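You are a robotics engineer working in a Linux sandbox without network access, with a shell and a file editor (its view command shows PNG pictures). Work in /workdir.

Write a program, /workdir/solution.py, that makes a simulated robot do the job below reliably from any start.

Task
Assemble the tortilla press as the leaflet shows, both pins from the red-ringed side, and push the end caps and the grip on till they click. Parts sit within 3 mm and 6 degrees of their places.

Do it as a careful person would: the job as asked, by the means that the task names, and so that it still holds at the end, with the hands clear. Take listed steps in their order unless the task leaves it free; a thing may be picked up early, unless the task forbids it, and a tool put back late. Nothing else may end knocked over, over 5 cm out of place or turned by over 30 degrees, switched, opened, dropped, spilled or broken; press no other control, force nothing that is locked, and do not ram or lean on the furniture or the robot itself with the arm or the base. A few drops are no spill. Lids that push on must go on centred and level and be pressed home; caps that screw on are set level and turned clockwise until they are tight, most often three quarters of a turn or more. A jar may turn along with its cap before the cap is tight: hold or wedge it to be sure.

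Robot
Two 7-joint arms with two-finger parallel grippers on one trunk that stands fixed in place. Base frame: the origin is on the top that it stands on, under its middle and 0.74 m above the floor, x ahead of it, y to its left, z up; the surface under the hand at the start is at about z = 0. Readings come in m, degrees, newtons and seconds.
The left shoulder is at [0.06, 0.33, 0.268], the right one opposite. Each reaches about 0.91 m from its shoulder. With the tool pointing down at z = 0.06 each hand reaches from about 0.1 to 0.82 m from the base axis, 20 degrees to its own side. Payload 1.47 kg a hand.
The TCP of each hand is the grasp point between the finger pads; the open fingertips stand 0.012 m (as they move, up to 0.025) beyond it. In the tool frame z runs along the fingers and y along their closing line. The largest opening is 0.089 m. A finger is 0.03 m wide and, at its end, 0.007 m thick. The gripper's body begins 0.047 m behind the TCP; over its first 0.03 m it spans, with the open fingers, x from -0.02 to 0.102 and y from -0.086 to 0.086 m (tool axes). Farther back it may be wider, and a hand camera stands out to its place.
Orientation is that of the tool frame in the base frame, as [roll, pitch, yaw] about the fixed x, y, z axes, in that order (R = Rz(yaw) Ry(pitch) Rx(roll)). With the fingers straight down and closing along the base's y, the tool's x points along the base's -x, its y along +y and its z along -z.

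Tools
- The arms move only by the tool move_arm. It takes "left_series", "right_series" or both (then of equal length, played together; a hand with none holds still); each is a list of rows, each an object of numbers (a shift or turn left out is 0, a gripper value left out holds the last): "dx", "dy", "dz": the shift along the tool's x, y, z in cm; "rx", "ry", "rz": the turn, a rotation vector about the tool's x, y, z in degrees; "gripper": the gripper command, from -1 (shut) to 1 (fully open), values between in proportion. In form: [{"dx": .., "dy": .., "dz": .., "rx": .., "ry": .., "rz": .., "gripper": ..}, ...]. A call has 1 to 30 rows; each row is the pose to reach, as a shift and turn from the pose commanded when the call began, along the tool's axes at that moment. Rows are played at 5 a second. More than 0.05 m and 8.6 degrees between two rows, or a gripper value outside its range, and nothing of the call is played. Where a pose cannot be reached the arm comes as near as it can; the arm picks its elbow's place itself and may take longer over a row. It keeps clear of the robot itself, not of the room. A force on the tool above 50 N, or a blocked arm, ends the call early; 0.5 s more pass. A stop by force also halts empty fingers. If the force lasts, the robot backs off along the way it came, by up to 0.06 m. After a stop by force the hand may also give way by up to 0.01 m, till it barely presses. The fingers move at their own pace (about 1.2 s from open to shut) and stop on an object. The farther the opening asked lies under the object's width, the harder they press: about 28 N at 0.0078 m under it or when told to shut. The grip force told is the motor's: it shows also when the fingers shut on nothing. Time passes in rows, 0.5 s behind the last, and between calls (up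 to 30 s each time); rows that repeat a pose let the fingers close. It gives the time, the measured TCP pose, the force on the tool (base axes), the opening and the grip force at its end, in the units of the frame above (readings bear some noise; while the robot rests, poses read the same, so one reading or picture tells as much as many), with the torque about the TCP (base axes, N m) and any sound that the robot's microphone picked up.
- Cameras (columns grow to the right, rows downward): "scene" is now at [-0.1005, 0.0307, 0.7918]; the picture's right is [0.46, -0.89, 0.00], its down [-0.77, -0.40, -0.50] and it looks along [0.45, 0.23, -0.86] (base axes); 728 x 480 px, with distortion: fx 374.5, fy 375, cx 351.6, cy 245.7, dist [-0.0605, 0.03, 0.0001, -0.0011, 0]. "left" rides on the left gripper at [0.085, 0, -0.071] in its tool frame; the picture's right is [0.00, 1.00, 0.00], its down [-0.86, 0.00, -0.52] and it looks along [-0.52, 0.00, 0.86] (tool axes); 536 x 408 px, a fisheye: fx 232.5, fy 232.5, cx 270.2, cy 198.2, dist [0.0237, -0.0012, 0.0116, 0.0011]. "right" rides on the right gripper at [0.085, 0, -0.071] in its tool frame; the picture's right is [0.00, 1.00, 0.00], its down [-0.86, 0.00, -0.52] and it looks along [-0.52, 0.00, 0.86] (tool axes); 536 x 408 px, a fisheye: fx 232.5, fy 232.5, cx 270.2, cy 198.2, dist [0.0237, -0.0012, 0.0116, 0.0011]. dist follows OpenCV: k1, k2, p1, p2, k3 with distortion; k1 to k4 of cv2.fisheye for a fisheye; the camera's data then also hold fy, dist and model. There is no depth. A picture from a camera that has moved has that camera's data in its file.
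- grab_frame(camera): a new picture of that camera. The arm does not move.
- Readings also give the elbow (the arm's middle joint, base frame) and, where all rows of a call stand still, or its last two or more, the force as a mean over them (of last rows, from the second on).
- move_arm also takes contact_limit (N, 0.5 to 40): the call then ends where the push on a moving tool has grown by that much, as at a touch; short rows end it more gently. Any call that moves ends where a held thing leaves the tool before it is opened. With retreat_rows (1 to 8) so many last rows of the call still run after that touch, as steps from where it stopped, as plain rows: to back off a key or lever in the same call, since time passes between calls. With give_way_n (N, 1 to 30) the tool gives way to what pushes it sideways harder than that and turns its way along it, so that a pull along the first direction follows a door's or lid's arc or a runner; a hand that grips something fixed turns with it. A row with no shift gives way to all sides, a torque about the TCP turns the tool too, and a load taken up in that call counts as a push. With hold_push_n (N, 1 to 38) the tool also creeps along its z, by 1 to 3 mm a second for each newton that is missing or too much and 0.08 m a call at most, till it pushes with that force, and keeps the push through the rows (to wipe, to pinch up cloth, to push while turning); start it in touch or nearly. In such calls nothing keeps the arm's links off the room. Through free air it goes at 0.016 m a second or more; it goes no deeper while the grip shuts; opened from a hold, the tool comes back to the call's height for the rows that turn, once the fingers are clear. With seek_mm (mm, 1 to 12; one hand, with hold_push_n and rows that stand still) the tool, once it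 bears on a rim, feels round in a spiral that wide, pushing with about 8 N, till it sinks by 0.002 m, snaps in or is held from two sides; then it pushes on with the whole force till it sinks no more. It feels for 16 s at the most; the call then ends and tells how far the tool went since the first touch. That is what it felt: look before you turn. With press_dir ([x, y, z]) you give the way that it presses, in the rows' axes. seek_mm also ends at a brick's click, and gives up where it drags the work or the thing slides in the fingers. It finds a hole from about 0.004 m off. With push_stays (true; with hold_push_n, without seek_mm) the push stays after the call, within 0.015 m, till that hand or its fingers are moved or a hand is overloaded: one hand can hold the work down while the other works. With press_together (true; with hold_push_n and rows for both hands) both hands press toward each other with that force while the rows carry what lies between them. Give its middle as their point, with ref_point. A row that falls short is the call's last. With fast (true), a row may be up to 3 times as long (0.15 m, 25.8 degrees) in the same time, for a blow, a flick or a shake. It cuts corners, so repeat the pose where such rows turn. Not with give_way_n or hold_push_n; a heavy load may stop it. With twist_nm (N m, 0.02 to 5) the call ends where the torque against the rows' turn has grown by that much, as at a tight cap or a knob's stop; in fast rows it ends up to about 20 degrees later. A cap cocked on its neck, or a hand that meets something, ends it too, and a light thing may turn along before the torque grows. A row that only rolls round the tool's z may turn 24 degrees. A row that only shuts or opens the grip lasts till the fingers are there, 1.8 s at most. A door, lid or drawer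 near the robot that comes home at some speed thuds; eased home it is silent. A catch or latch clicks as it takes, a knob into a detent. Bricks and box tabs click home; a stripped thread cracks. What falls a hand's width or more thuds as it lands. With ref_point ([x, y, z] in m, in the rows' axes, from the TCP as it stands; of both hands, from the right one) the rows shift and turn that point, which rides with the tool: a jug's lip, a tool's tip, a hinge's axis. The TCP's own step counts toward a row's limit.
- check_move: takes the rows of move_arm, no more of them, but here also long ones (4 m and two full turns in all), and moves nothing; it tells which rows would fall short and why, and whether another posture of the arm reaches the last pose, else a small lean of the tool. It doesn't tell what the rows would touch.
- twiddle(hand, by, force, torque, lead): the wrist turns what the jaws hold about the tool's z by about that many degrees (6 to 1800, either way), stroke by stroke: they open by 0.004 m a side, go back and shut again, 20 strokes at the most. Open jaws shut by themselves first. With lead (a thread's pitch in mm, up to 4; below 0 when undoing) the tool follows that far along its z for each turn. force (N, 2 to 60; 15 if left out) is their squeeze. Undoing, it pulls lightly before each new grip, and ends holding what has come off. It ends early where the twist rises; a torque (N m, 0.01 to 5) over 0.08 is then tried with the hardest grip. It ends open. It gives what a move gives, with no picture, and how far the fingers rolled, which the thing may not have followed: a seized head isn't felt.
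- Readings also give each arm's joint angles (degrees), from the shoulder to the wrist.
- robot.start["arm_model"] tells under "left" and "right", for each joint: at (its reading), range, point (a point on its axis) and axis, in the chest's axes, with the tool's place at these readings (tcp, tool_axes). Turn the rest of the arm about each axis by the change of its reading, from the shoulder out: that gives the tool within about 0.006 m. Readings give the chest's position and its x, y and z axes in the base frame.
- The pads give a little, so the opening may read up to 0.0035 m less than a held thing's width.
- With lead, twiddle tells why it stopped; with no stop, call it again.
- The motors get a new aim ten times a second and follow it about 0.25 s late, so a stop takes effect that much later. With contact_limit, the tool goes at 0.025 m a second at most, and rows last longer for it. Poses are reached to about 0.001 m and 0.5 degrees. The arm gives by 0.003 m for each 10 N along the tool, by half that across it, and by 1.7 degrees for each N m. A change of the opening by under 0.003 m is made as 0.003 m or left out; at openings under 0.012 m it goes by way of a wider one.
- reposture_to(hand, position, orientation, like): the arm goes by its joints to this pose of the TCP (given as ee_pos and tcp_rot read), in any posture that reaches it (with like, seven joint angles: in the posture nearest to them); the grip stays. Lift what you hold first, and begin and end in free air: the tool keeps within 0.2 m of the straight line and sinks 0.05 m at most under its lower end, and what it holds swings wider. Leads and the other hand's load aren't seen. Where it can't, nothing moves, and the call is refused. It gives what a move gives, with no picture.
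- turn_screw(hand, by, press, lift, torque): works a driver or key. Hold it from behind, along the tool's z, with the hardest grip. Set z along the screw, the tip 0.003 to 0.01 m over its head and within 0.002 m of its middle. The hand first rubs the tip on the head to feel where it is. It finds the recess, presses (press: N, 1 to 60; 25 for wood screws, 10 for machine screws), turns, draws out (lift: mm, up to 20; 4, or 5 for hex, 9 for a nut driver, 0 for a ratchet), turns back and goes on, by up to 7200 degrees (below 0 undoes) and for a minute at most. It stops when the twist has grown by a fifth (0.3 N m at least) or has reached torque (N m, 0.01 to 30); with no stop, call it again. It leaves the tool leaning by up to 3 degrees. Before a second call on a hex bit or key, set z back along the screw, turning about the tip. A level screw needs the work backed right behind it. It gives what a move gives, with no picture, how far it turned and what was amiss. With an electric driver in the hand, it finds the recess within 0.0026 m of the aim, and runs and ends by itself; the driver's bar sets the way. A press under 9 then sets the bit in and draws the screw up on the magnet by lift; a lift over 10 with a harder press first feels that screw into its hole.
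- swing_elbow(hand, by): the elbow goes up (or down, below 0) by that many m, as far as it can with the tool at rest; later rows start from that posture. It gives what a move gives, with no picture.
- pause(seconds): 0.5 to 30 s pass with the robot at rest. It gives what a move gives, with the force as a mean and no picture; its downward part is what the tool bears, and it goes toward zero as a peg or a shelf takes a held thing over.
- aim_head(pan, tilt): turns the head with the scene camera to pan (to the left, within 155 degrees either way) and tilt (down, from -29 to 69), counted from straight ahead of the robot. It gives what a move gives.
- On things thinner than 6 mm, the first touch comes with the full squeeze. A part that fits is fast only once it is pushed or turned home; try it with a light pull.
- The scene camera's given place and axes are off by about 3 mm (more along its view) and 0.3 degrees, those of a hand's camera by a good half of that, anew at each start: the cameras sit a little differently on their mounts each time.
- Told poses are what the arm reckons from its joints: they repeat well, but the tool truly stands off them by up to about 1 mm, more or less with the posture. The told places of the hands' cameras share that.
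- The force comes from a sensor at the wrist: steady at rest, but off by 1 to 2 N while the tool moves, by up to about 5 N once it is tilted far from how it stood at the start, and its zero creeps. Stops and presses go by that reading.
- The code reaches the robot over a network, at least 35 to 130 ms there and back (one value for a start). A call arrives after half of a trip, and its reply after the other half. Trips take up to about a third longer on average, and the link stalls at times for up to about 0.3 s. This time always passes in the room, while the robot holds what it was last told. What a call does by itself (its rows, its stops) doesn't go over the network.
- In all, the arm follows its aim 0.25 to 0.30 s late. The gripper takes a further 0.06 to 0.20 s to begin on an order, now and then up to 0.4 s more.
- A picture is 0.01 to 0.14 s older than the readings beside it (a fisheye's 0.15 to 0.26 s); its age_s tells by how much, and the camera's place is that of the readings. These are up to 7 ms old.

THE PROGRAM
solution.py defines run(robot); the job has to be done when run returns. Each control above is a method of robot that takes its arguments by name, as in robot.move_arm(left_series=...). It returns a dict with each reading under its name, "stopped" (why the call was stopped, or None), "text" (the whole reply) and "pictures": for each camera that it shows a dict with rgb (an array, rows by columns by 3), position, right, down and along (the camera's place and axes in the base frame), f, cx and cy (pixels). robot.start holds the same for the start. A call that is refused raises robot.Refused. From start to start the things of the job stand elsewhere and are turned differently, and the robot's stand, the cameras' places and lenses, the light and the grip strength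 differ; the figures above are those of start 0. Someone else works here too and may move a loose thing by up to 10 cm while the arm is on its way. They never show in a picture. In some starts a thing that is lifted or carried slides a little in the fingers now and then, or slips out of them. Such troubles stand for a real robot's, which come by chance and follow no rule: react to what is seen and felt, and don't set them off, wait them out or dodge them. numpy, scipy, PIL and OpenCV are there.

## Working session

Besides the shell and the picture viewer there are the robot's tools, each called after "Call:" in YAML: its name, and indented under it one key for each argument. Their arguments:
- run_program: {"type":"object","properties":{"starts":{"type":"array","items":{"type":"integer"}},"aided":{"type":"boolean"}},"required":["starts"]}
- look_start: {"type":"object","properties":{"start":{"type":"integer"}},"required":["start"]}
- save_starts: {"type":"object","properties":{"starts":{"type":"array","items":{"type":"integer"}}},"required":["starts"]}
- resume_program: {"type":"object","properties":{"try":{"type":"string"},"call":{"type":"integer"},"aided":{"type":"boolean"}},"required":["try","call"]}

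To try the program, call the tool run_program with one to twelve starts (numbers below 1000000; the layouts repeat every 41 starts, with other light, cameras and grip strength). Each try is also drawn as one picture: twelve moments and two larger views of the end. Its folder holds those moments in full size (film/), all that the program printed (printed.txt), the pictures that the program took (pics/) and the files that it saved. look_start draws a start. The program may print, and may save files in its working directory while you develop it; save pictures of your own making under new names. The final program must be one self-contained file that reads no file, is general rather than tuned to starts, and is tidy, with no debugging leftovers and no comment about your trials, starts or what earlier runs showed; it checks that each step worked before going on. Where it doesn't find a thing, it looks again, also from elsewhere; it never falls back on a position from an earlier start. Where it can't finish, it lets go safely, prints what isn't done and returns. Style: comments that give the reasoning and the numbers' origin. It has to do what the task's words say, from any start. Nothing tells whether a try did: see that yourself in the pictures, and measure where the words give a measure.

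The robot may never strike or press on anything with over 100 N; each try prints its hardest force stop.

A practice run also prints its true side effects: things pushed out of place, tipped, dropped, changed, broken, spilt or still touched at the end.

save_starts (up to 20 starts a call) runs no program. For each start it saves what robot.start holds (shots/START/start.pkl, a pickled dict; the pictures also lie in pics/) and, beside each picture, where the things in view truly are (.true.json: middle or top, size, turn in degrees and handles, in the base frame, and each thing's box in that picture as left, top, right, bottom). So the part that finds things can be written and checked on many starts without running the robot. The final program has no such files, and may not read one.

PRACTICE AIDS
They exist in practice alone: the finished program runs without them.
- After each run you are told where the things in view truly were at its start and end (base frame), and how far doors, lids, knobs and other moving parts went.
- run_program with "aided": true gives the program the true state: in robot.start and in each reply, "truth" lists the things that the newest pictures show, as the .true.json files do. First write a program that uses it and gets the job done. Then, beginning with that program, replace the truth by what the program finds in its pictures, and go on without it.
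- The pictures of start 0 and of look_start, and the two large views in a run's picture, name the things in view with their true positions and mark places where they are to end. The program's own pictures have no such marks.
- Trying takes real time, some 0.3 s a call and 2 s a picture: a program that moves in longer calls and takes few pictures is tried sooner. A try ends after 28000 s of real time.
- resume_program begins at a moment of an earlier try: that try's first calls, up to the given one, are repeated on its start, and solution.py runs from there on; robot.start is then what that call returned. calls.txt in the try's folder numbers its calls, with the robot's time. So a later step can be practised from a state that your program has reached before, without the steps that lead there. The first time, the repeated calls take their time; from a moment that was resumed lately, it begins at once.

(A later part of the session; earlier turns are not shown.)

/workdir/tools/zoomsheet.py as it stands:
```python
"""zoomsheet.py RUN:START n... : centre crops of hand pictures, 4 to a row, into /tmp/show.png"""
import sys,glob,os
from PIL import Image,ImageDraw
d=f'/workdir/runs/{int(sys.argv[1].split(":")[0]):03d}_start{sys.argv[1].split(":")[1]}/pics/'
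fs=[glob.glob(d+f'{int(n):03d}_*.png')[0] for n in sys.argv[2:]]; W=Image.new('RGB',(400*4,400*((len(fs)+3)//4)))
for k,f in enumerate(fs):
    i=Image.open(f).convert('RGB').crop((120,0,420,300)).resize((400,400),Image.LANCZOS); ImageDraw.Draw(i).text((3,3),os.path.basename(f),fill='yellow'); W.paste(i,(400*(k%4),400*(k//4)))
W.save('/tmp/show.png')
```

View /tmp/show.png

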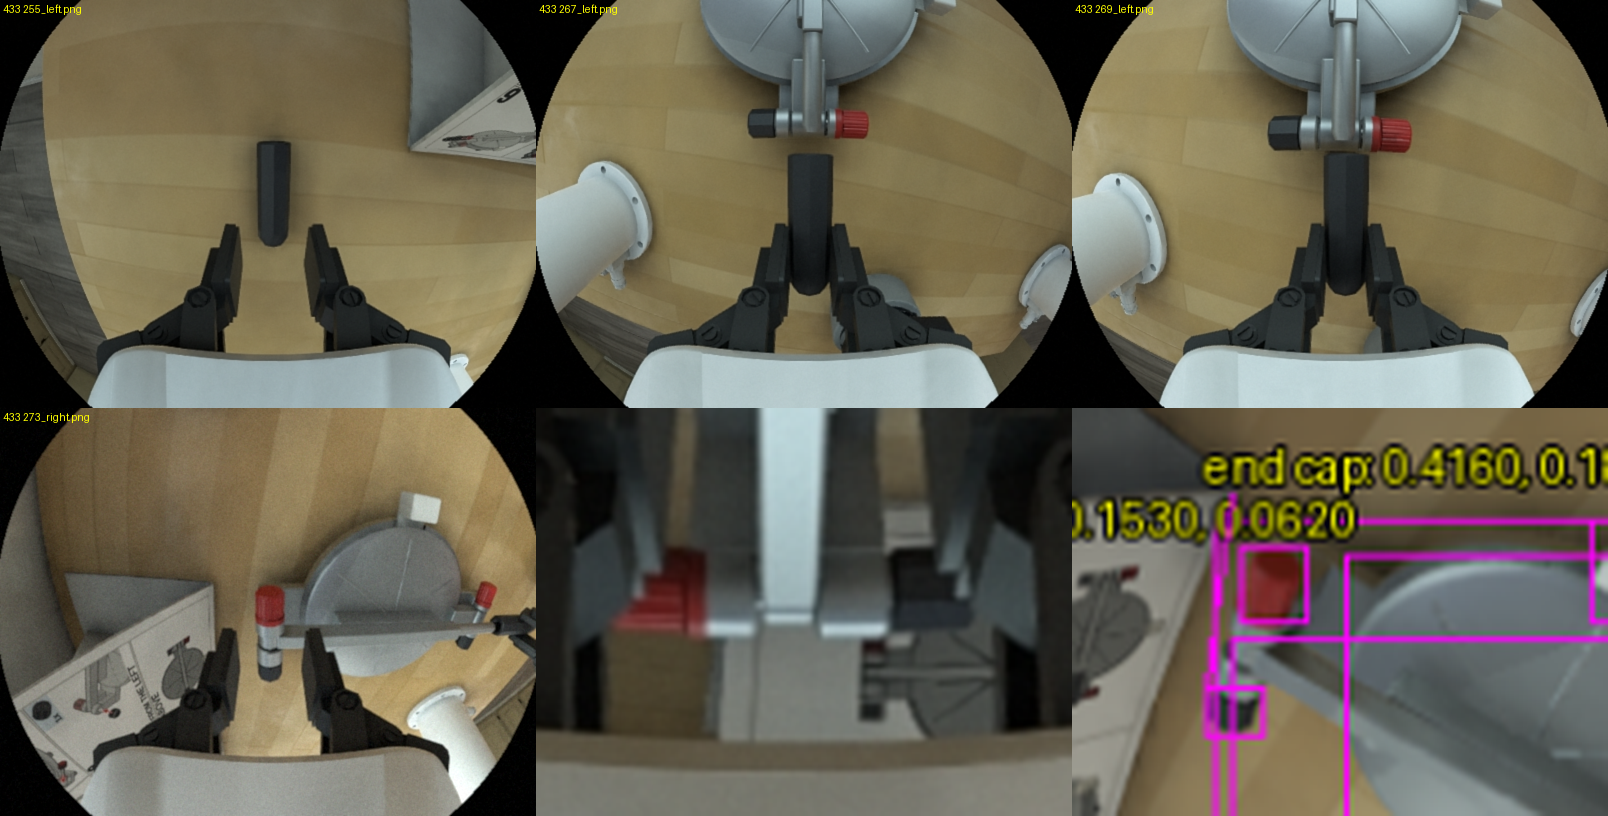

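View /workdir/runs/052_start428/film.png

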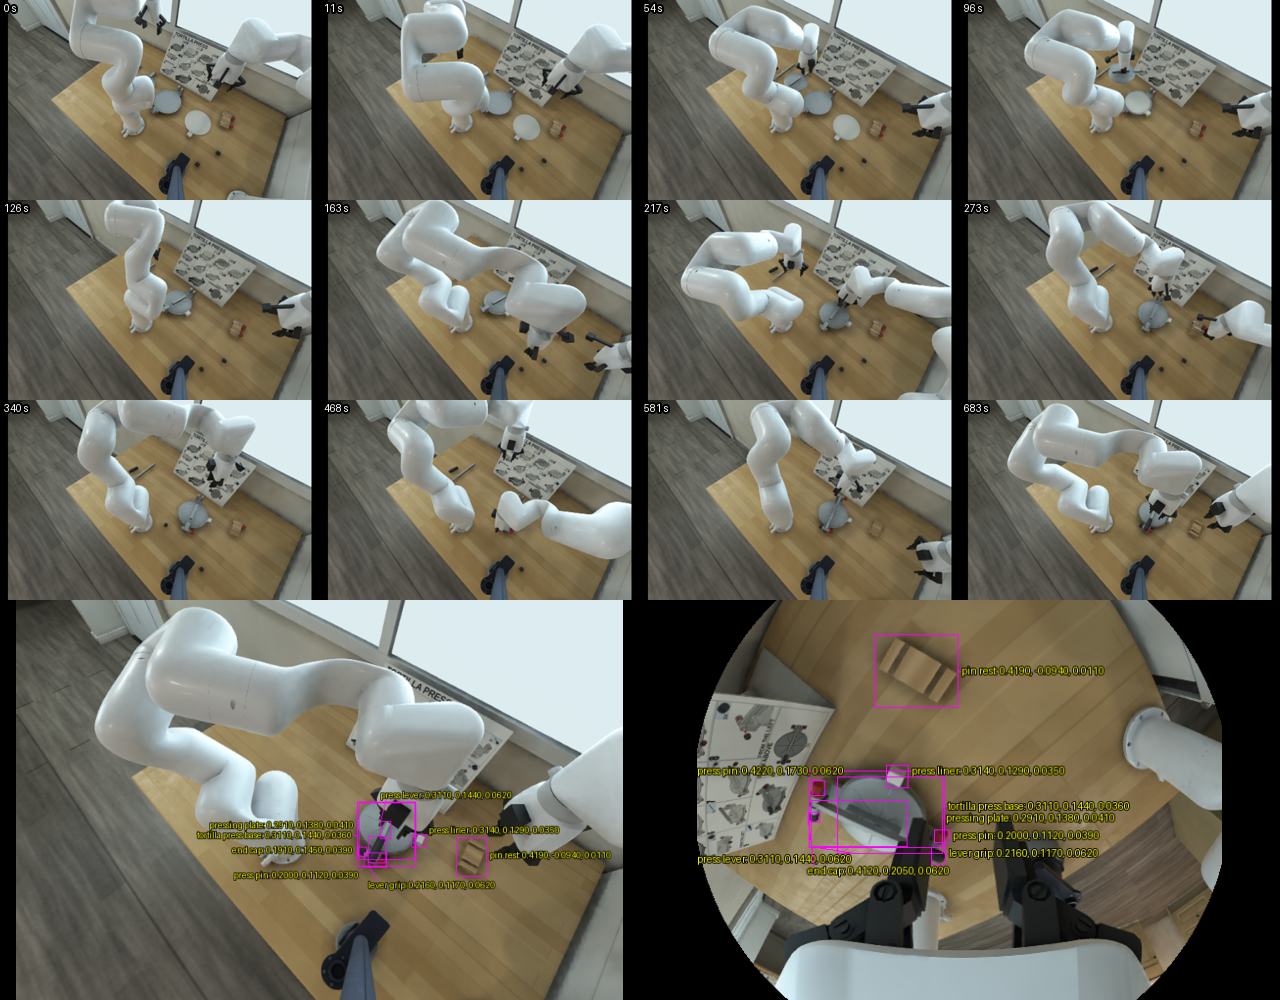

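```bash
cd /workdir && python3 tools/zoomsheet.py 52:428 199 201 204 207 209 211 214 217 227 231 237 246 248 251 253 256
```

```text
(no output)
```

View /tmp/show.png

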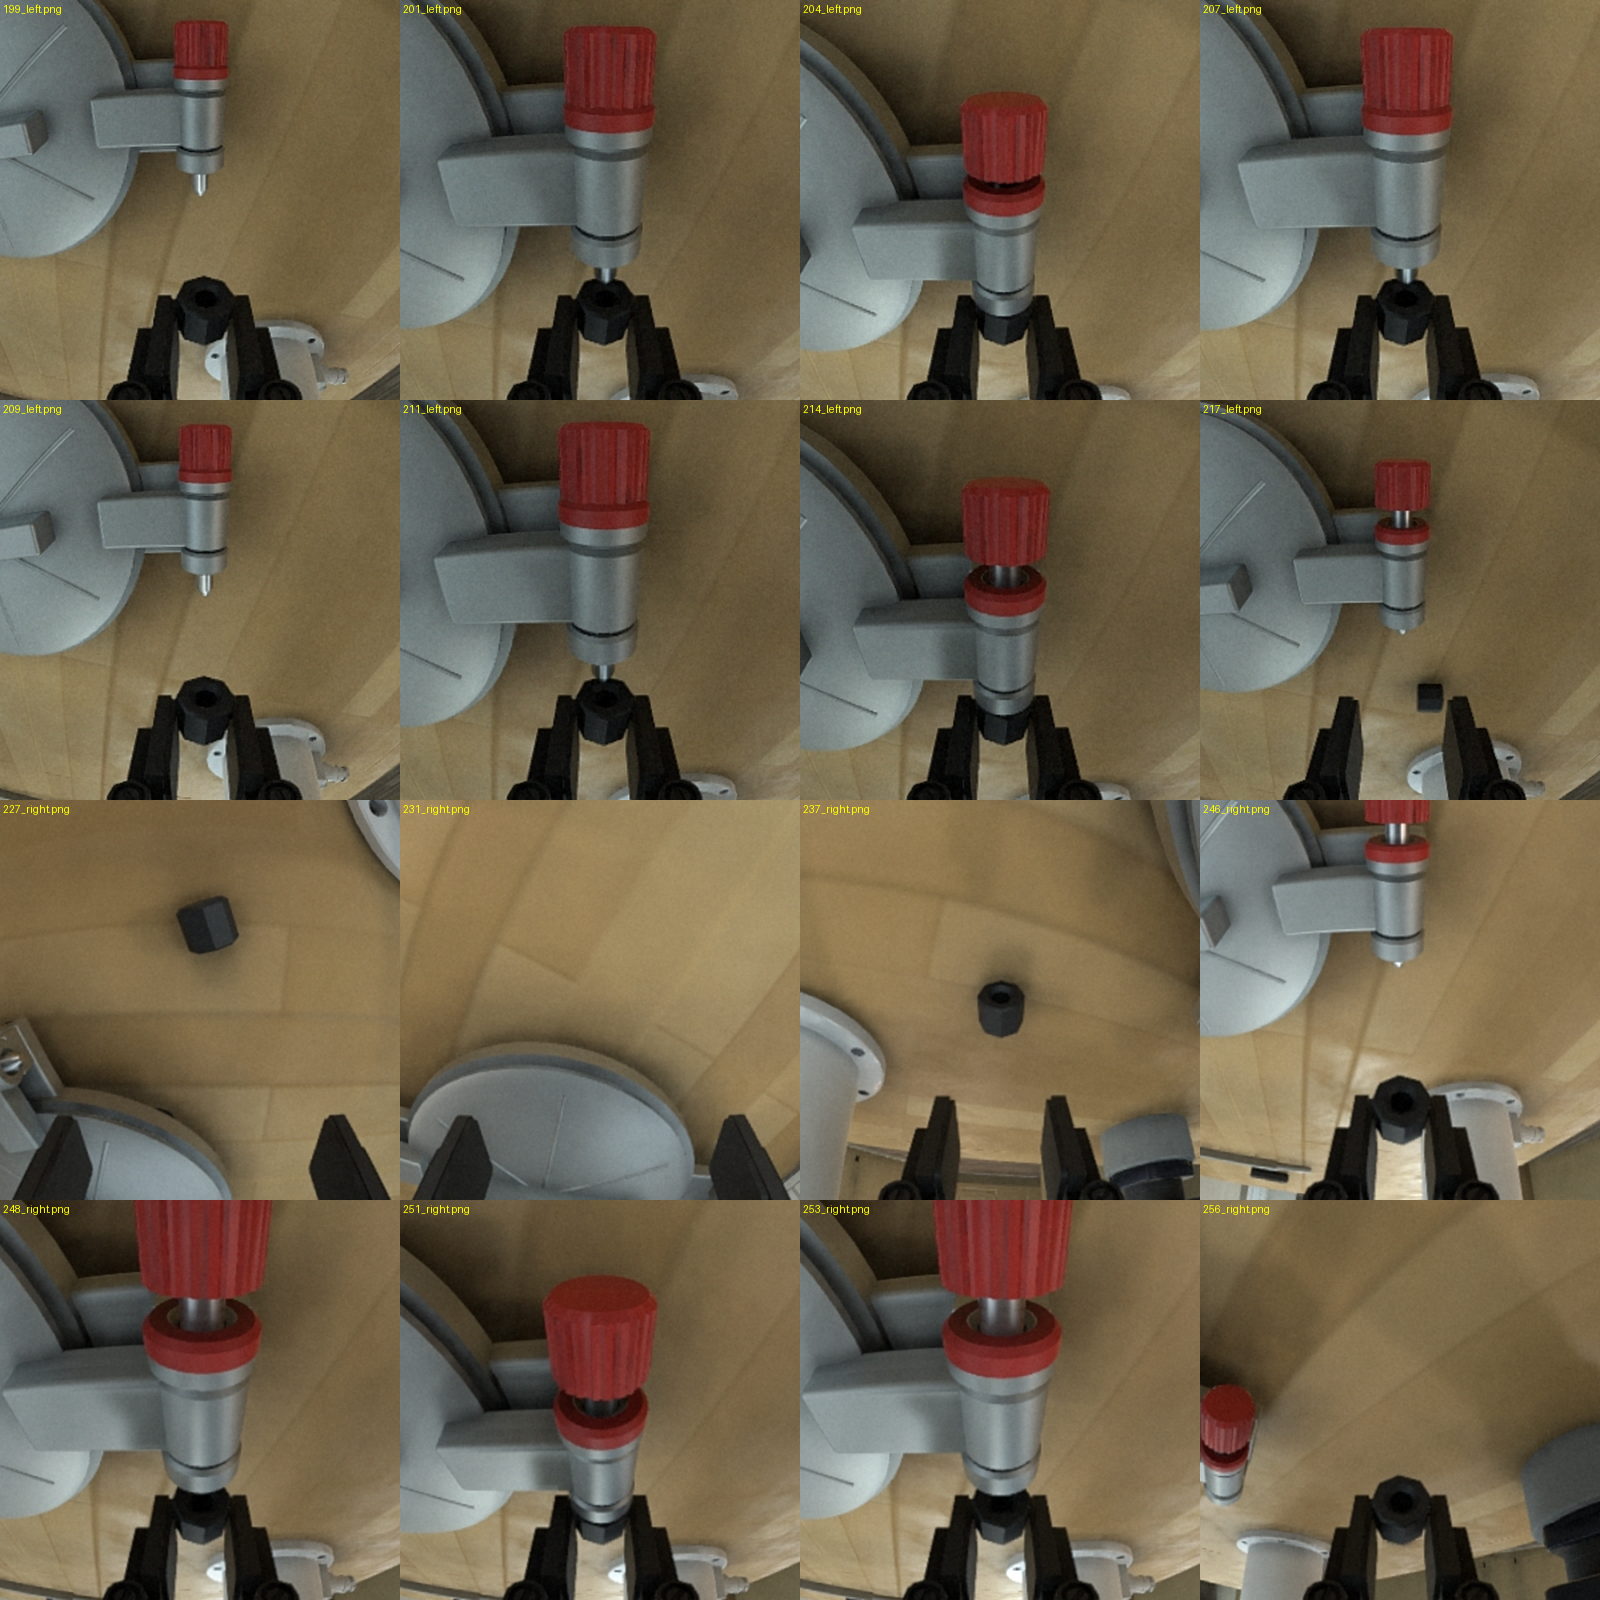

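```bash
cd /workdir && ls src; grep -n "^def \|^class \|    def " src/i_*.py src/j_*.py src/k_*.py | head -100; grep -n "didn't stay on the press" -B110 -A40 solution.py | sed -n 1,260p
```

```text
a_geom.py
b_solids.py
c_parts.py
d_camera.py
e_search.py
f_body.py
g_room.py
h_arm.py
i_plan.py
j_sight.py
k_job.py
src/i_plan.py:11:class Seat:
src/i_plan.py:14:    def __init__(self, kind, place, stand_off, yaw=0):
src/i_plan.py:20:    def at(self, T):
src/i_plan.py:26:    def outward(self, press):
src/i_plan.py:29:    def holds(self, part):
src/i_plan.py:34:    def way(self, press):
src/i_plan.py:60:def leaning(poses):
src/i_plan.py:65:class Planner:
src/i_plan.py:66:    def __init__(self, room):
src/i_plan.py:69:    def picking(self, side, part, grasps, places):
src/i_plan.py:79:    def seating(self, side, seat):
src/i_plan.py:87:    def working(self, side, tools, opening):
src/i_plan.py:92:    def holding(self, side, poses):
src/i_plan.py:99:    def direct(self, part, seat):
src/i_plan.py:107:    def spots(self, part):
src/i_plan.py:120:    def resting_place(self, side, part):
src/i_plan.py:131:    def lay_aside(self, part, seat, holds):
src/i_plan.py:147:    def tipping(self, cap, seat):
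src/i_plan.py:164:    def dragging(self, part):
src/i_plan.py:184:    def handover(self, side, part):
src/i_plan.py:208:    def holds(self, part):
src/i_plan.py:216:    def remaining(self, place, pickings, limit):
src/i_plan.py:236:    def lifting(self, place):
src/i_plan.py:243:    def work_place(self):
src/i_plan.py:270:    def stands_free(self, places):
src/i_plan.py:274:    def tow(self, goal):
src/j_sight.py:13:class Sight:
src/j_sight.py:14:    def __init__(self, link, room, arms):
src/j_sight.py:19:    def look(self, camera):
src/j_sight.py:38:    def calibrate(self, arm, data):
src/j_sight.py:46:    def look_round(self):
src/j_sight.py:53:    def view(self, points, normal, height):
src/j_sight.py:86:    def fill_in(self, pictures, sought=None):
src/j_sight.py:110:    def survey(self):
src/j_sight.py:121:    def place_rest(self):
src/j_sight.py:129:    def screens(self, but):
src/j_sight.py:132:    def search(self, things, pictures, around=None):
src/j_sight.py:160:    def stances(self, kind, spot):
src/j_sight.py:168:    def offers(self, kind, plan, allowed, pictures, screens):
src/j_sight.py:171:        def fitted(T, shape=kind.shape):
src/j_sight.py:196:    def search_near(self, thing, picture):
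src/j_sight.py:209:    def search_on_press(self, part, picture, last):
src/j_sight.py:211:        def fitted(x, y, yaw, spread, reach):
src/j_sight.py:225:    def find(self, thing, picture=None):
src/j_sight.py:238:    def track(self, thing, picture, tight, loose, pivot=None, guesses=(), sure=0, doubt=None):
src/j_sight.py:264:    def endwise(self, picture, T, screens):
src/j_sight.py:267:        def evidence(slid):
src/j_sight.py:276:    def track_lying(self, part, picture):
src/j_sight.py:282:    def track_base(self, picture):
src/j_sight.py:286:        def guesses():
src/j_sight.py:301:    def track_load(self, arm, picture):
src/j_sight.py:318:    def hole(self, picture, T):
src/j_sight.py:327:    def roundness(self, picture, T):
src/j_sight.py:333:    def open_end(self, part, picture):
src/j_sight.py:337:        def refit(T):
src/j_sight.py:353:    def inspect(self, part):
src/j_sight.py:374:    def review(self, spot):
src/k_job.py:7:class Job:
src/k_job.py:8:    def __init__(self, robot):
src/k_job.py:15:    def pick(self, arm, part, G, seat):
src/k_job.py:50:    def roll_over(self, arm):
src/k_job.py:69:    def tip_over(self, cap, seat):
src/k_job.py:76:    def drag(self, part, side, G, by):
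src/k_job.py:92:    def leave(self, arm, carrier=None):
src/k_job.py:98:    def lay(self, arm, place):
src/k_job.py:107:    def lower(self, arm, place):
src/k_job.py:120:    def fetch(self, part, seat):
src/k_job.py:158:    def inspect_base(self):
src/k_job.py:164:    def measure_base(self, picture):
src/k_job.py:169:    def present(self, arm, seat):
src/k_job.py:174:    def align(self, arm, seat):
src/k_job.py:196:    def let_go(self, arm, seat):
src/k_job.py:209:    def lay_in(self, part, seat):
src/k_job.py:227:    def slide(self, arm, seat, force, beyond):
src/k_job.py:236:    def insert_pin(self, pin, k):
src/k_job.py:265:    def track_pin(self, pin, k, picture):
src/k_job.py:270:    def put_cap(self, pin, cap, k):
src/k_job.py:290:    def worker(self, tools, opening):
src/k_job.py:300:    def click_cap(self, pin, cap, tools):
src/k_job.py:324:    def push_grip(self, grip):
src/k_job.py:365:    def true_up(self, part, seat):
src/k_job.py:392:    def stand_clear(self):
src/k_job.py:399:    def make_reachable(self):
src/k_job.py:430:    def recover(self, lay_down):
src/k_job.py:446:    def attempt(self, step, *arguments):
src/k_job.py:457:    def assemble(self):
src/k_job.py:480:def run(robot):
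1986-        part.put(part.pose, carrier)
1987-        arm.lift(0.045)
1988-
1989-    def lay(self, arm, place):
1990-        """Lays what the hand holds on the table."""
1991-        part = arm.load
1992-        arm.go(pose(HOVER) @ place @ inv(part.offset))
1993-        part.inspected = self.sight.track_load(arm, self.sight.look(arm.side))
1994-        self.lower(arm, place)
1995-        self.leave(arm)
1996-        part.put(place)
1997-
1998-    def lower(self, arm, place):
1999-        """Lowers the load till its weight is off the hand and it presses with some 3 N, for which the arm
2000-        gives by up to 4 mm. Tells how far above its place it stopped. A mere brush may stop it too, so it
2001-        goes on once more; a lever that has tipped in the fingers is then pressed level, which takes 4 N."""
2002-        goal = place @ inv(arm.load.offset)
2003-        near, below = pose(0.006 * UP) @ goal, pose(-0.004 * UP) @ goal
2004-        for limit in {PLATES: (7, 7), LEVERS: (4, 9)}.get(arm.load.kind, (4, 4)):
2005-            arm.follow(steps(arm.pose, near, 0.005) + steps(near, below, 0.002), contact_limit=limit)
2006-            height = arm.load.pose[2, 3] - place[2, 3]
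2007-            if height < 0.003:
2008-                break
2009-        return height
2010-
2011-    def fetch(self, part, seat):
2012-        """Gets the part into a hand that can bring it to its seat."""
2013-        self.inspect_base()
2014-        if isinstance(part.carrier, Arm):
2015-            if part.bound:
2016-                return part.carrier
2017-            self.recover(lay_down=True)
2018-        for _ in range(6):
2019-            if not part.inspected:
2020-                self.sight.inspect(part)
2021-            if part.shape is UPENDED_CAP:
2022-                self.tip_over(part, seat)
2023-                continue
2024-            ways, holds = self.planner.direct(part, seat), self.planner.holds(part)
2025-            # Grey on grey, the lever's ends don't show well on the press; on the table they do.
2026-            by_table = not ways or part.kind is LEVERS and part.carrier is not None
2027-            if by_table or ways[0][0] > 2:
2028-                aside = self.planner.lay_aside(part, seat, holds[:8]) if holds else None
2029-                if aside and (by_table or aside[0] + (3 if part.kind is PINS else 1) < ways[0][0]):
2030-                    _, side, G, place = aside
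2031-                    if self.pick(self.arms[side], part, G, seat):
2032-                        self.lay(self.arms[side], place)
2033-                    continue
2034-            if not holds and part.kind in LARGE and part.carrier is None:
2035-                way = self.planner.dragging(part)
2036-                if way:
2037-                    self.drag(part, *way)
2038-                    continue
2039-            if not ways:
2040-                part.inspected = part.carrier is not None
2041-                self.make_reachable()
2042-                raise Mishap(f"no hand can take the {part.name} to its place")
2043-            _, side, G = ways[0]
2044-            if self.pick(self.arms[side], part, G, seat):
2045-                part.bound = True
2046-                return self.arms[side]
2047-        raise Mishap(f"the {part.name} couldn't be taken up")
2048-
2049-    def inspect_base(self):
2050-        """After a search, the base's place is only roughly known. A disc in the hand would hide it."""
2051-        if not self.room.base.inspected:
2052-            self.recover(lay_down=any(part.carrier in self.arms.values() for part in self.room.parts[:2]))
2053-            self.sight.inspect(self.room.base)
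2054-
2055-    def measure_base(self, picture):
2056-        if self.sight.track_base(picture) is False:
2057-            self.sight.find(self.room.base, picture)
2058-            raise Mishap("the base wasn't where it had been")
2059-
2060-    def present(self, arm, seat):
2061-        way = seat.way(self.room.base.pose) @ inv(arm.load.offset)
2062-        arm.go(way[0], then=way[1:])
2063-        self.align(arm, seat)
2064-
2065-    def align(self, arm, seat):
2066-        """Brings the load to the stand-off before its seat. Load and press are measured in the same
2067-        picture, so that the errors of the arm and the camera's place cancel."""
2068-        part, lever = arm.load, self.room.parts[2]
2069-        for _ in range(4):
2070-            picture = self.sight.look(arm.side)
2071-            if self.sight.track_load(arm, picture) is False:
2072-                raise Mishap(f"the {part.name} doesn't sit in the fingers as it should")
2073-            self.measure_base(picture)
2074-            press = self.room.base.pose
2075-            if part.kind is GRIPS:
2076-                # The lever has play on its pin, so the grip is lined up with the lever itself.
2077-                lever.offset = flat(*lever.offset[:2, 3], yaw_of(lever.offset), LEVER_SEAT.pose[2, 3])
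2078-                self.sight.track(lever, picture, (0.5, 0.5, 0, 0, 0, 0.7), (1, 1, 0, 0, 0, 3))
2079-                press = lever.pose @ inv(LEVER_SEAT.pose)
2080-            goal = seat.way(press)[1] @ inv(part.offset)
2081-            distance, angle = gap(arm.pose, goal)
2082-            if not arm.descend(goal, 5):
2083-                raise Mishap(f"the {part.name} met something before its place")
2084-            if distance < 0.003 and angle < 2:
2085-                break
2086-
2087-    def let_go(self, arm, seat):
2088-        """Leaves the load on the press and looks from above whether it stays in its seat."""
2089-        part, base = arm.load, self.room.base
2090-        self.leave(arm, base)
2091-        part.put(base.pose @ seat.pose, base)
2092-        picture = self.sight.look(arm.side)
2093-        self.measure_base(picture)
2094-        if not self.sight.track(part, picture, (1.5, 1.5, 0, 0, 0, 1), (6, 6, 0, 0, 0, 5)):
2095-            self.sight.find(part, picture)
2096:            raise Mishap(f"the {part.name} didn't stay on the press")
2097-        if not seat.holds(part):
2098-            raise Mishap(f"the {part.name} isn't quite in its place")
2099-
2100-    def lay_in(self, part, seat):
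2101-        """Liner, plate and lever are lowered into their seats. If a lug or an eye lands on an ear,
2102-        it is tried 2 mm (1 degree about the dish's middle) to either side."""
2103-        base, aim = self.room.base, seat
2104-        arm = self.fetch(part, seat)
2105-        self.present(arm, seat)
2106-        for turned in (1, -1, None):
2107-            arm.way_out = arm.pose
2108-            if self.lower(arm, base.pose @ aim.pose) < 0.003:
2109-                return self.let_go(arm, seat)
2110-            arm.draw_back()
2111-            if turned:
2112-                aim = seat.at(turn("z", turned) @ seat.pose)
2113-                self.align(arm, aim)
2114-        # Hidden under the part, the base may have been moved unseen.
2115-        base.inspected = False
2116-        raise Mishap(f"the {part.name} stopped above its seat")
2117-
2118-    def slide(self, arm, seat, force, beyond):
2119-        """Pushes the load along its axis to its seat. Tells by how much it stopped short."""
2120-        place = self.room.base.pose @ seat.pose
2121-        inward = -unit(seat.outward(self.room.base.pose))
2122-        if arm.way_out is None:
2123-            arm.way_out = arm.pose
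2124-        arm.line(moved(place, beyond * inward) @ inv(arm.load.offset), 0.004, contact_limit=force)
2125-        return (place - arm.measured @ arm.load.offset)[:3, 3] @ inward
2126-
2127-    def insert_pin(self, pin, k):
2128-        """A pin slides in loosely; 5 N is less than moves the press. The camera looks down on its tip and
2129-        tells its height least well, so a tip that meets the ear is tried higher and lower."""
2130-        hinged, seat = self.room.parts[1 + k], PIN_SEATS[k]
2131-        if pin.carrier is not self.room.base and not SEATS[1 + k].holds(hinged):
2132-            self.recover(lay_down=True)
2133-            self.lay_in(hinged, SEATS[1 + k])
2134-        arm, aim, blocked = self.fetch(pin, seat), seat, 0
2135-        self.present(arm, seat)
2136-        for tipped in (2.5, -2.5, 5, 8, None):
```

```bash
cd /workdir && cat tools/capstat.py; echo ------; cat tools/caps.py; echo ------; cat tools/rep.py; echo -----; cat tools/build.py; echo ----; cat tools/log.py
```

```text
import glob,re,sys,numpy as np,collections
seqs=[]
for f in sorted(g for p in sys.argv[1:] for g in glob.glob(f'/workdir/runs/{p}*/trace.txt')):
    L=open(f).read().splitlines(); seated=0; cur=[]
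    for i,l in enumerate(L):
        m=re.search(r'seated pin \w+ \((\S+)',l)
        if m: seated=float(m[1])
        if 'short by' in l and i+1<len(L) and 'track pin' in L[i+1] and 'held' not in L[i+1] and 'track cap held' in ' '.join(L[max(0,i-8):i]):
            s=float(l.split()[-1]); d=float(re.search(r'd=\((\S+)',L[i+1])[1])
            cur.append((round(s+d+seated,1),s,re.search(r' ([lr]) lim=5 F=(\[.*\])',L[i-1]) and re.search(r' ([lr]) lim=5 F=(\[.*\])',L[i-1])[2]))
        if 'click_cap' in l and cur: seqs.append((f.split('/')[3],cur)); cur=[]
if __name__=='__main__':
    v=np.array([c[0][0] for _,c in seqs]); print(len(v),'first tries'); print(dict(zip(np.arange(0,12,.5).tolist(),np.histogram(v,np.arange(0,12.5,.5))[0].tolist())))
    for n,c in seqs:
        if len(c)>1 or c[0][0]>4.9: print(n,[x[0] for x in c],c[0][1:],end=' | ')
------
"""At each cap push: true heights of cap and pin, and how far the pin went."""
import sys; sys.path.insert(0,'/workdir/tools')
from held import *
def things(r):
    t=r.get('truth'); return (t.get('things') if isinstance(t,dict) else t) or []
def near(r,name,p):
    c=[x for x in things(r) if name in x['name']]
    return min(c,key=lambda x:np.linalg.norm(np.array(x['centre'])-p)) if c else None
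for d in sorted(sum([glob.glob(f'/workdir/runs/{int(r):03d}_*') for r in sys.argv[1:]],[])):
    run=d.split('/')[-1].replace('_start',':'); L=pickle.load(open(d+'/log.pkl','rb')); C=calls(L); T=[x[1] for x in L if x[0]=='track']
    for a,t in enumerate(T):
        if t['name']=='pin' and not t['held'] and a>2 and T[a-1]['name']=='base' and T[a-2]['name']=='cap' and T[a-2]['held'] and t['n']>T[a-1]['n']:
            h=T[a-2]; p=h['after'][:3,3]; r0,r1=C[h['n']][2],C[t['n']][2]
            c0,c1,p0,p1=near(r0,'cap',p),near(r1,'cap',p),near(r0,'press pin',p),near(r1,'press pin',p)
            if not c1 or not p1 or not p0: continue
            side='left' if 'left_series' in C[t['n']-1][1] else 'right'; r=C[t['n']-1][2]; B=T[a-1]['after']
            mv=(np.array(p1['centre'])-p0['centre'])@B[:3,0]*1000; lat=(np.array(c1['centre'])-p1['centre'])@B[:3,1]*1000
            z=lambda x:(x['centre'][2]*1000+sum(x['foot_top_z'])*1000)/3
            hand=pose(r[side+'_ee_pos'],Rotation.from_euler('xyz',r[side+'_tcp_rot'],True).as_matrix()); est=hand@inv(h['hand'])@h['after']
            print(run,t['n'],side[0],'w %.1f'%(r[side+'_opening']*1000),'cap z %.1f tilt %d pin z %.1f dz %.1f lat %.1f'%(z(c1),c1['tilt'],z(p1),z(c1)-z(p1),lat),'est %.1f base %.1f'%(apply(est,(-0.009,0,0))[2]*1000,B[2,3]*1000),'pin moved %.0f'%mv,'F',np.round(np.array(r[side+'_wrist_force'])@B[:3,:3],1))
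------

def rep(p,a,b):
    p='/workdir/src/'+p.removesuffix('.py')+'.py' if '/' not in p else p
    t=open(p).read(); assert t.count(a)==1,(p,a[:60],t.count(a)); open(p,'w').write(t.replace(a,b))

def between(p,a,b,new):
    p='/workdir/src/'+p.removesuffix('.py')+'.py' if '/' not in p else p
    t=open(p).read(); assert t.count(a)==1,(p,a,t.count(a)); i=t.index(a); j=t.index(b,i) if b else len(t); open(p,'w').write(t[:i]+new+t[j:])
-----
import glob,sys,os
s=''.join(open(f).read() for f in sorted(glob.glob('/workdir/src/*.py')))
if 'final' not in sys.argv:
    for a in sys.argv[1:]: s+=open(f'/workdir/tools/test_{a}.py').read()
    s+=open('/workdir/tools/recorder.py').read()
open('/workdir/solution.py','w').write(s); compile(s,'solution.py','exec'); print(len(s.splitlines()),'lines')
----
import pickle,sys,glob,cv2,numpy as np
def load(run):
    a,_,b=str(run).partition(':')
    d=glob.glob(f'/workdir/runs/{int(a):03d}_'+(f'start{b}' if b else '*'))[0]
    L=pickle.load(open(d+'/log.pkl','rb'))
    for _,_,r in L:
        for p in (r.get('pictures') or {}).values():
            if isinstance(p['rgb'],bytes): p['rgb']=cv2.imdecode(np.frombuffer(p['rgb'],np.uint8),1)
    return L
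def calls(L): return [x for x in L if x[0] not in('track','note')]
if __name__=='__main__':
    C=calls(load(sys.argv[1]))
    for i in range(int(sys.argv[2]),min(len(C),int(sys.argv[3])+1)):
        n,kw,r=C[i]
        side='left' if 'left_series' in kw or kw.get('hand')=='left' else 'right'
        if n=='move_arm':
            rows=kw[side+'_series']; l=rows[-1]
            print(i,side[0],len(rows),[round(v,2) for v in l.values()],{k:v for k,v in kw.items() if 'series' not in k},'->',r.get(side+'_ee_pos'),r.get(side+'_tcp_rot'),'w',r.get(side+'_opening'),r.get(side+'_grasp_force'),'F',r.get(side+'_wrist_force'),r.get('time_s'),(r.get('stopped') or '')[:60],r.get('heard') or '', r.get(side+'_joint angles') if len(sys.argv)>4 else '')
        else: print(i,n,kw)
```

```bash
cd /workdir && sed -n 227,325p src/k_job.py; sed -n 236,300p src/j_sight.py; sed -n 1,58p src/i_plan.py; grep -n "PINS\b\|CAPS\b\|^PIN\|^CAP" src/c_parts.py
```

```text
    def slide(self, arm, seat, force, beyond):
        """Pushes the load along its axis to its seat. Tells by how much it stopped short."""
        place = self.room.base.pose @ seat.pose
        inward = -unit(seat.outward(self.room.base.pose))
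        if arm.way_out is None:
            arm.way_out = arm.pose
        arm.line(moved(place, beyond * inward) @ inv(arm.load.offset), 0.004, contact_limit=force)
        return (place - arm.measured @ arm.load.offset)[:3, 3] @ inward

    def insert_pin(self, pin, k):
        """A pin slides in loosely; 5 N is less than moves the press. The camera looks down on its tip and
        tells its height least well, so a tip that meets the ear is tried higher and lower."""
        hinged, seat = self.room.parts[1 + k], PIN_SEATS[k]
        if pin.carrier is not self.room.base and not SEATS[1 + k].holds(hinged):
            self.recover(lay_down=True)
            self.lay_in(hinged, SEATS[1 + k])
        arm, aim, blocked = self.fetch(pin, seat), seat, 0
        self.present(arm, seat)
        for tipped in (2.5, -2.5, 5, 8, None):
            short = self.slide(arm, aim, 5, 0.001)
            # Under 30 mm short, the tip is through the hinged part, and only has to find the far ear's hole.
            if 0.003 < short < 0.03:
                short = self.slide(arm, aim, 7, 0.002)
            # From above, a pin that has ridden up onto the ears looks like one that is through them.
            if short < 0.003 and arm.caught():
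                return self.let_go(arm, seat)
            arm.draw_back()
            # 35 to 55 mm short, the tip is through the ear, and it is the hinged part that is in its way.
            blocked += 0.035 < short < 0.055
            if blocked == 2:
                self.recover(lay_down=True)
                self.lay_in(hinged, SEATS[1 + k])
                break
            if tipped:
                aim = seat.at(seat.pose @ turn("y", tipped))
                self.align(arm, aim)
        raise Mishap("the pin didn't go through")

    def track_pin(self, pin, k, picture):
        """In its ears, a pin can only have slid along them."""
        guesses = ((self.room.base.pose @ PIN_SEATS[k].pose @ shift(out * MM), 8, 0.1) for out in range(0, 25, 5))
        return self.sight.track(pin, picture, (2, 0.5, 0.3, 0, 0, 0.5), (6, 0.5, 0.3, 0, 0, 2), guesses=guesses)

    def put_cap(self, pin, cap, k):
        """The cap goes on up to its catch and then takes the loose pin along for the last 2 to 4 mm. From 6 mm on,
        little more than the pin's taper is in it and it would fall off; it is then tried higher and lower."""
        seat = CAP_SEATS[k]
        for raised in (0, 0.7, -0.7):
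            if not PIN_SEATS[k].holds(pin):
                self.recover(lay_down=True)
                # The cap's mouth may not have faced the pin at all, so it gets another close look.
                cap.inspected = cap.carrier is not None
                self.insert_pin(pin, k)
            arm, aim = self.fetch(cap, seat), seat.at(shift(z=raised * MM) @ seat.pose)
            self.present(arm, aim)
            short = self.slide(arm, aim, 5, 0)
            seen = self.track_pin(pin, k, self.sight.look(arm.side))
            if seen and short + (pin.offset - PIN_SEATS[k].pose)[0, 3] < 0.005:
                return self.let_go(arm, seat)
            arm.draw_back()
            self.track_pin(pin, k, self.sight.look(arm.side))
        raise Mishap("the cap didn't go onto the pin")

    def worker(self, tools, opening):
        """The arm and the one of these tool poses at the press that suit each other best."""
        ways = [(cost + 0.5 * gap(arm.pose, self.room.base.pose @ G)[0], arm, G) for arm in self.arms.values()
                for cost, G in zip(self.planner.working(arm.side, tools, opening), tools)]
        cost, arm, G = min(ways, key=lambda way: way[0])
        if not np.isfinite(cost):
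            self.make_reachable()
            raise Mishap("no hand reaches its place at the press")
        return arm, G

    def click_cap(self, pin, cap, tools):
        """The cap's catch takes more force than would push the press away, so one hand squeezes
        the pin's head and the cap together."""
        base = self.room.base
        self.inspect_base()
        arm, G = self.worker(tools, OPEN)
        arm.go(pose(0.7 * HOVER) @ base.pose @ G, OPEN, [base.pose @ G])
        picture = self.sight.look(arm.side)
        self.measure_base(picture)
        for part in (pin, cap):
            self.sight.track(part, picture, (1.5, 0.5, 0.3, 0, 0, 0.5), (6, 0.5, 0.3, 0, 0, 2))
        head, end = pin.offset[0, 3] + PIN.high[0], cap.offset[0, 3] + CAP.low[0]
        if not arm.descend(base.pose @ shift((head + end) / 2) @ G, 4):
            raise Mishap("the jaws didn't go over the pin and its cap")
        self.link.heard = ""
        length = arm.grip()
        # The pair may have play between the ears; it is left with the pin's head against its ear.
        arm.line(base.pose @ shift(-0.001) @ G, 0.002)
        arm.release(OPEN)
        arm.lift(0.05)
        # Clicked together they measure 81.3 mm in the jaws, loose 2 mm more.
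        if "snap" not in self.link.heard and not 0.0795 < length < 0.0822:
            raise Mishap("the cap didn't click")

    def push_grip(self, grip):
        """The grip clicks at 16 N and the press slides at 9 N, so the other hand holds it by an ear."""
            raise Mishap(f"the {thing.name} is nowhere to be seen")

    def track(self, thing, picture, tight, loose, pivot=None, guesses=(), sure=0, doubt=None):
        """Measures a thing again. It is taken to be within `tight` of its last pose, unless it fits clearly
        better within `loose`: one view can't tell all freedoms apart. Guesses (pose, reach, the gain that they
        need) are tried while the score is poor or under `sure`, or if that pose was a rough one. Tells whether
        the thing is there, or None if too little of its place shows or the score lies in the range of `doubt`."""
        on_metal = thing.kind is PLATES and thing.carrier is self.room.base
        screens, known = self.screens([thing]), KNOWN[BASES if on_metal else thing.kind]
        pivot = level(thing.pose @ pose(thing.kind.middle)) if pivot is None else pivot
        # Looking far for edges, a faint one may be taken over by a strong neighbour.
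        near, far = (Fit(thing.shape, thing.pose, [picture], tight, reach, screens, pivot) for reach in (2, 6))
        best = far if far.score > near.score + 0.03 else near
        if best.count < 12:
            return None
        for T, reach, gain in itertools.chain([(thing.pose, 16, 0.05)], guesses):
            fit = Fit(thing.shape, T, [picture], loose, reach, screens, pivot)
            if fit.score > best.score + gain and fit.count > 0.5 * best.count:
                best = fit
            if best.score > max(known + 0.15, sure) and thing.inspected:
                break
        if doubt and doubt[0] < best.score < doubt[1]:
            return None
        if best.score > known:
            lying_lever = thing.kind is LEVERS and not isinstance(thing.carrier, Arm)
            thing.put(self.endwise(picture, best.pose, screens) if lying_lever else best.pose, thing.carrier)
        return bool(best.score > known)

    def endwise(self, picture, T, screens):
        """The lever's long edges fit anywhere along it, and the gleam on its eye can pass for the bar's end.
        So it is slid along with only the edges across it counting. To move it takes 2.5 more of their samples."""
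        def evidence(slid):
            edges = Edges(picture, LEVER, slid, 2, screens)
            crosswise = edges.weight * (np.abs(LEVER.tangents[edges.index, 1]) < 0.7)
            return crosswise @ (np.minimum(edges.pull(slid, 0.9)[2], 1) - 0.3)

        shifts = np.arange(-24, 25) * 0.75 * MM
        found = np.array([evidence(T @ shift(0, by)) for by in shifts])
        return T @ shift(0, shifts[found.argmax()]) if found.max() > found[22:27].max() + 2.5 else T

    def track_lying(self, part, picture):
        """On the table a lever scores over 0.85; moved along itself, it still gets 0.6 by its long edges."""
        slides = range(-120, 121, 15) if part.kind is LEVERS and part.carrier is None else ()
        guesses = ((part.pose @ shift(0, by * MM), 16, 0.05) for by in slides)
        return self.track(part, picture, (3, 3, 0, 0, 0, 4), (8, 8, 0, 0, 0, 10), guesses=guesses, sure=0.85)

    def track_base(self, picture):
        """Once the plate hides most of the base, what lies on it helps to find it again."""
        base = self.room.base

        def guesses():
            yield Fit(BASE, base.pose, [picture], (8, 8, 0, 0, 0, 4), 16, self.screens(self.room.press),
                      riders=self.room.riders).pose, 8, 0.05
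            for x, y, yaw in itertools.product((0, -0.006, 0.006), (0, -0.006, 0.006), (0, -2.5, 2.5)):
                yield base.pose @ flat(x, y, yaw), 4, 0.05

        # A plate held over it shades the few edges that still show, and the shadow's border may pass for one.
        # A base that has moved scores under 0.2.
        shaded = any(arm.load and arm.load.kind is PLATES for arm in self.arms.values())
        found = self.track(base, picture, (1.5, 1.5, 0.3, 0, 0, 0.5), (8, 8, 0.3, 0, 0, 4), guesses=guesses(),
                           doubt=(0.3, 0.7) if shaded else None)
        # It stands on the table; its measured height only takes up the camera's own error.
        base.put(flat(*base.pose[:2, 3], yaw_of(base.pose), np.clip(base.pose[2, 3], -0.8 * MM, 0.8 * MM)))
        return found



# ----------------------------------------------------------------------------
# Planning: which hand and grasp for each step, and where the press has to stand for them
# ----------------------------------------------------------------------------

HOVER = 0.05 * UP       # above a grasp: the fingertips are then clear of all loose parts
NOWHERE = shift(z=-1)   # where a thing is supposed to be when it shouldn't count as an obstacle


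class Seat:
    """Where a part belongs in the press's frame, and where it stands off before it goes in (mm)."""

    def __init__(self, kind, place, stand_off, yaw=0):
        self.kind, self.pose = kind, pose(np.array(place) * MM) @ turn("z", yaw)
        self.stand_off = np.array(stand_off) * MM
        # It arrives with its underside at 85 mm, clear of the tall ears' 72 mm.
        self.arrival = self.stand_off + UP * (0.085 - self.pose[2, 3] - self.stand_off[2] - kind.shape.low[2])

    def at(self, T):
        """The same seat, aimed for a little otherwise."""
        seat = copy.copy(self)
        seat.pose = T
        return seat

    def outward(self, press):
        return press[:3, :3] @ self.stand_off

    def holds(self, part):
        """Whether the part is in the seat, with a margin for the measuring to the 3 mm and 6 degrees allowed."""
        off = apply(part.offset, self.kind.middle) - apply(self.pose, self.kind.middle)
        return np.hypot(*off[:2]) < 2.3 * MM and gap(part.offset, self.pose)[1] < 4

    def way(self, press):
        return np.array([press @ moved(self.pose, by) for by in (self.arrival, self.stand_off, 0 * UP, HOVER)])


LINER_SEAT = Seat(LINERS, (0, 0, 24), (0, 0, 10))
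PLATE_SEAT = Seat(PLATES, (0, 0, 28), (0, 0, 26))
LEVER_SEAT = Seat(LEVERS, (0, 115, 62), (0, 0, 24))
GRIP_SEAT = Seat(GRIPS, (0, -59, 62), (0, -68, 0), 90)
PIN_SEATS = [Seat(PINS, np.add(hinge, (22.7, 0, 0.3)), (68, 0, 0)) for hinge in (HINGE, PIVOT)]
CAP_SEATS = [Seat(CAPS, np.add(hinge, (-23, 0, 0.3)), (-22, 0, 0)) for hinge in (HINGE, PIVOT)]
SEATS = [LINER_SEAT, PLATE_SEAT, LEVER_SEAT, GRIP_SEAT] + PIN_SEATS + CAP_SEATS

# Tool poses in the press's frame: the wide open jaws over a pin's head and its cap; the jaws on
# a tall ear, to hold the press; the jaws on the far tongue, to draw it along.
SQUEEZES = [grasps(hinge, [90, -90], (0, 12, -12, 24, -24), 9, 83) for hinge in (HINGE, PIVOT)]
HOLDS = [G for x in (26, -26) for G in grasps(np.add(PIVOT, (x, 0, 0)), [0, 180], (0, 12, -12, 24), 8, 21)]
TOWS = grasps((0, 112, 19), [90, -90], [0], 7, 44)
HOLD_OPENING, TOW_OPENING, SHUT = 0.035, 0.062, 0.004
# Tool poses in a large part's frame, with the shut fingertips on the liner's disc, the plate's rib or the lever's bar.
TOUCHES = {kind: np.array([upright(np.array(point) * MM, yaw, lean) @ shift(-0.015 * np.sign(lean), 0, -fingertip(SHUT))
                           for point in points for yaw in range(0, 360, 45) for lean in (0, 25, -25)])
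           for kind, points in ((LINERS, [(0, 0, 3), (45, 0, 3), (-45, 0, 3), (0, 45, 3), (0, -45, 3)]),
                                (PLATES, [(0, y, 25) for y in (-8, -35, 25)]),
                                (LEVERS, [(0, y, 7.5) for y in (-100, -60, -140)]))}

47:PIN = Shape([lathe("x", (0, 0, 0), [(0, 10), (15.5, 10), (17, 8.5)], "red"),
50:CAP = Shape([lathe("x", (0, 0, 0), [(-18, 8.2), (-16, 10.2), (0, 10.2)], "black", 24, False)], (), 1.0)
```

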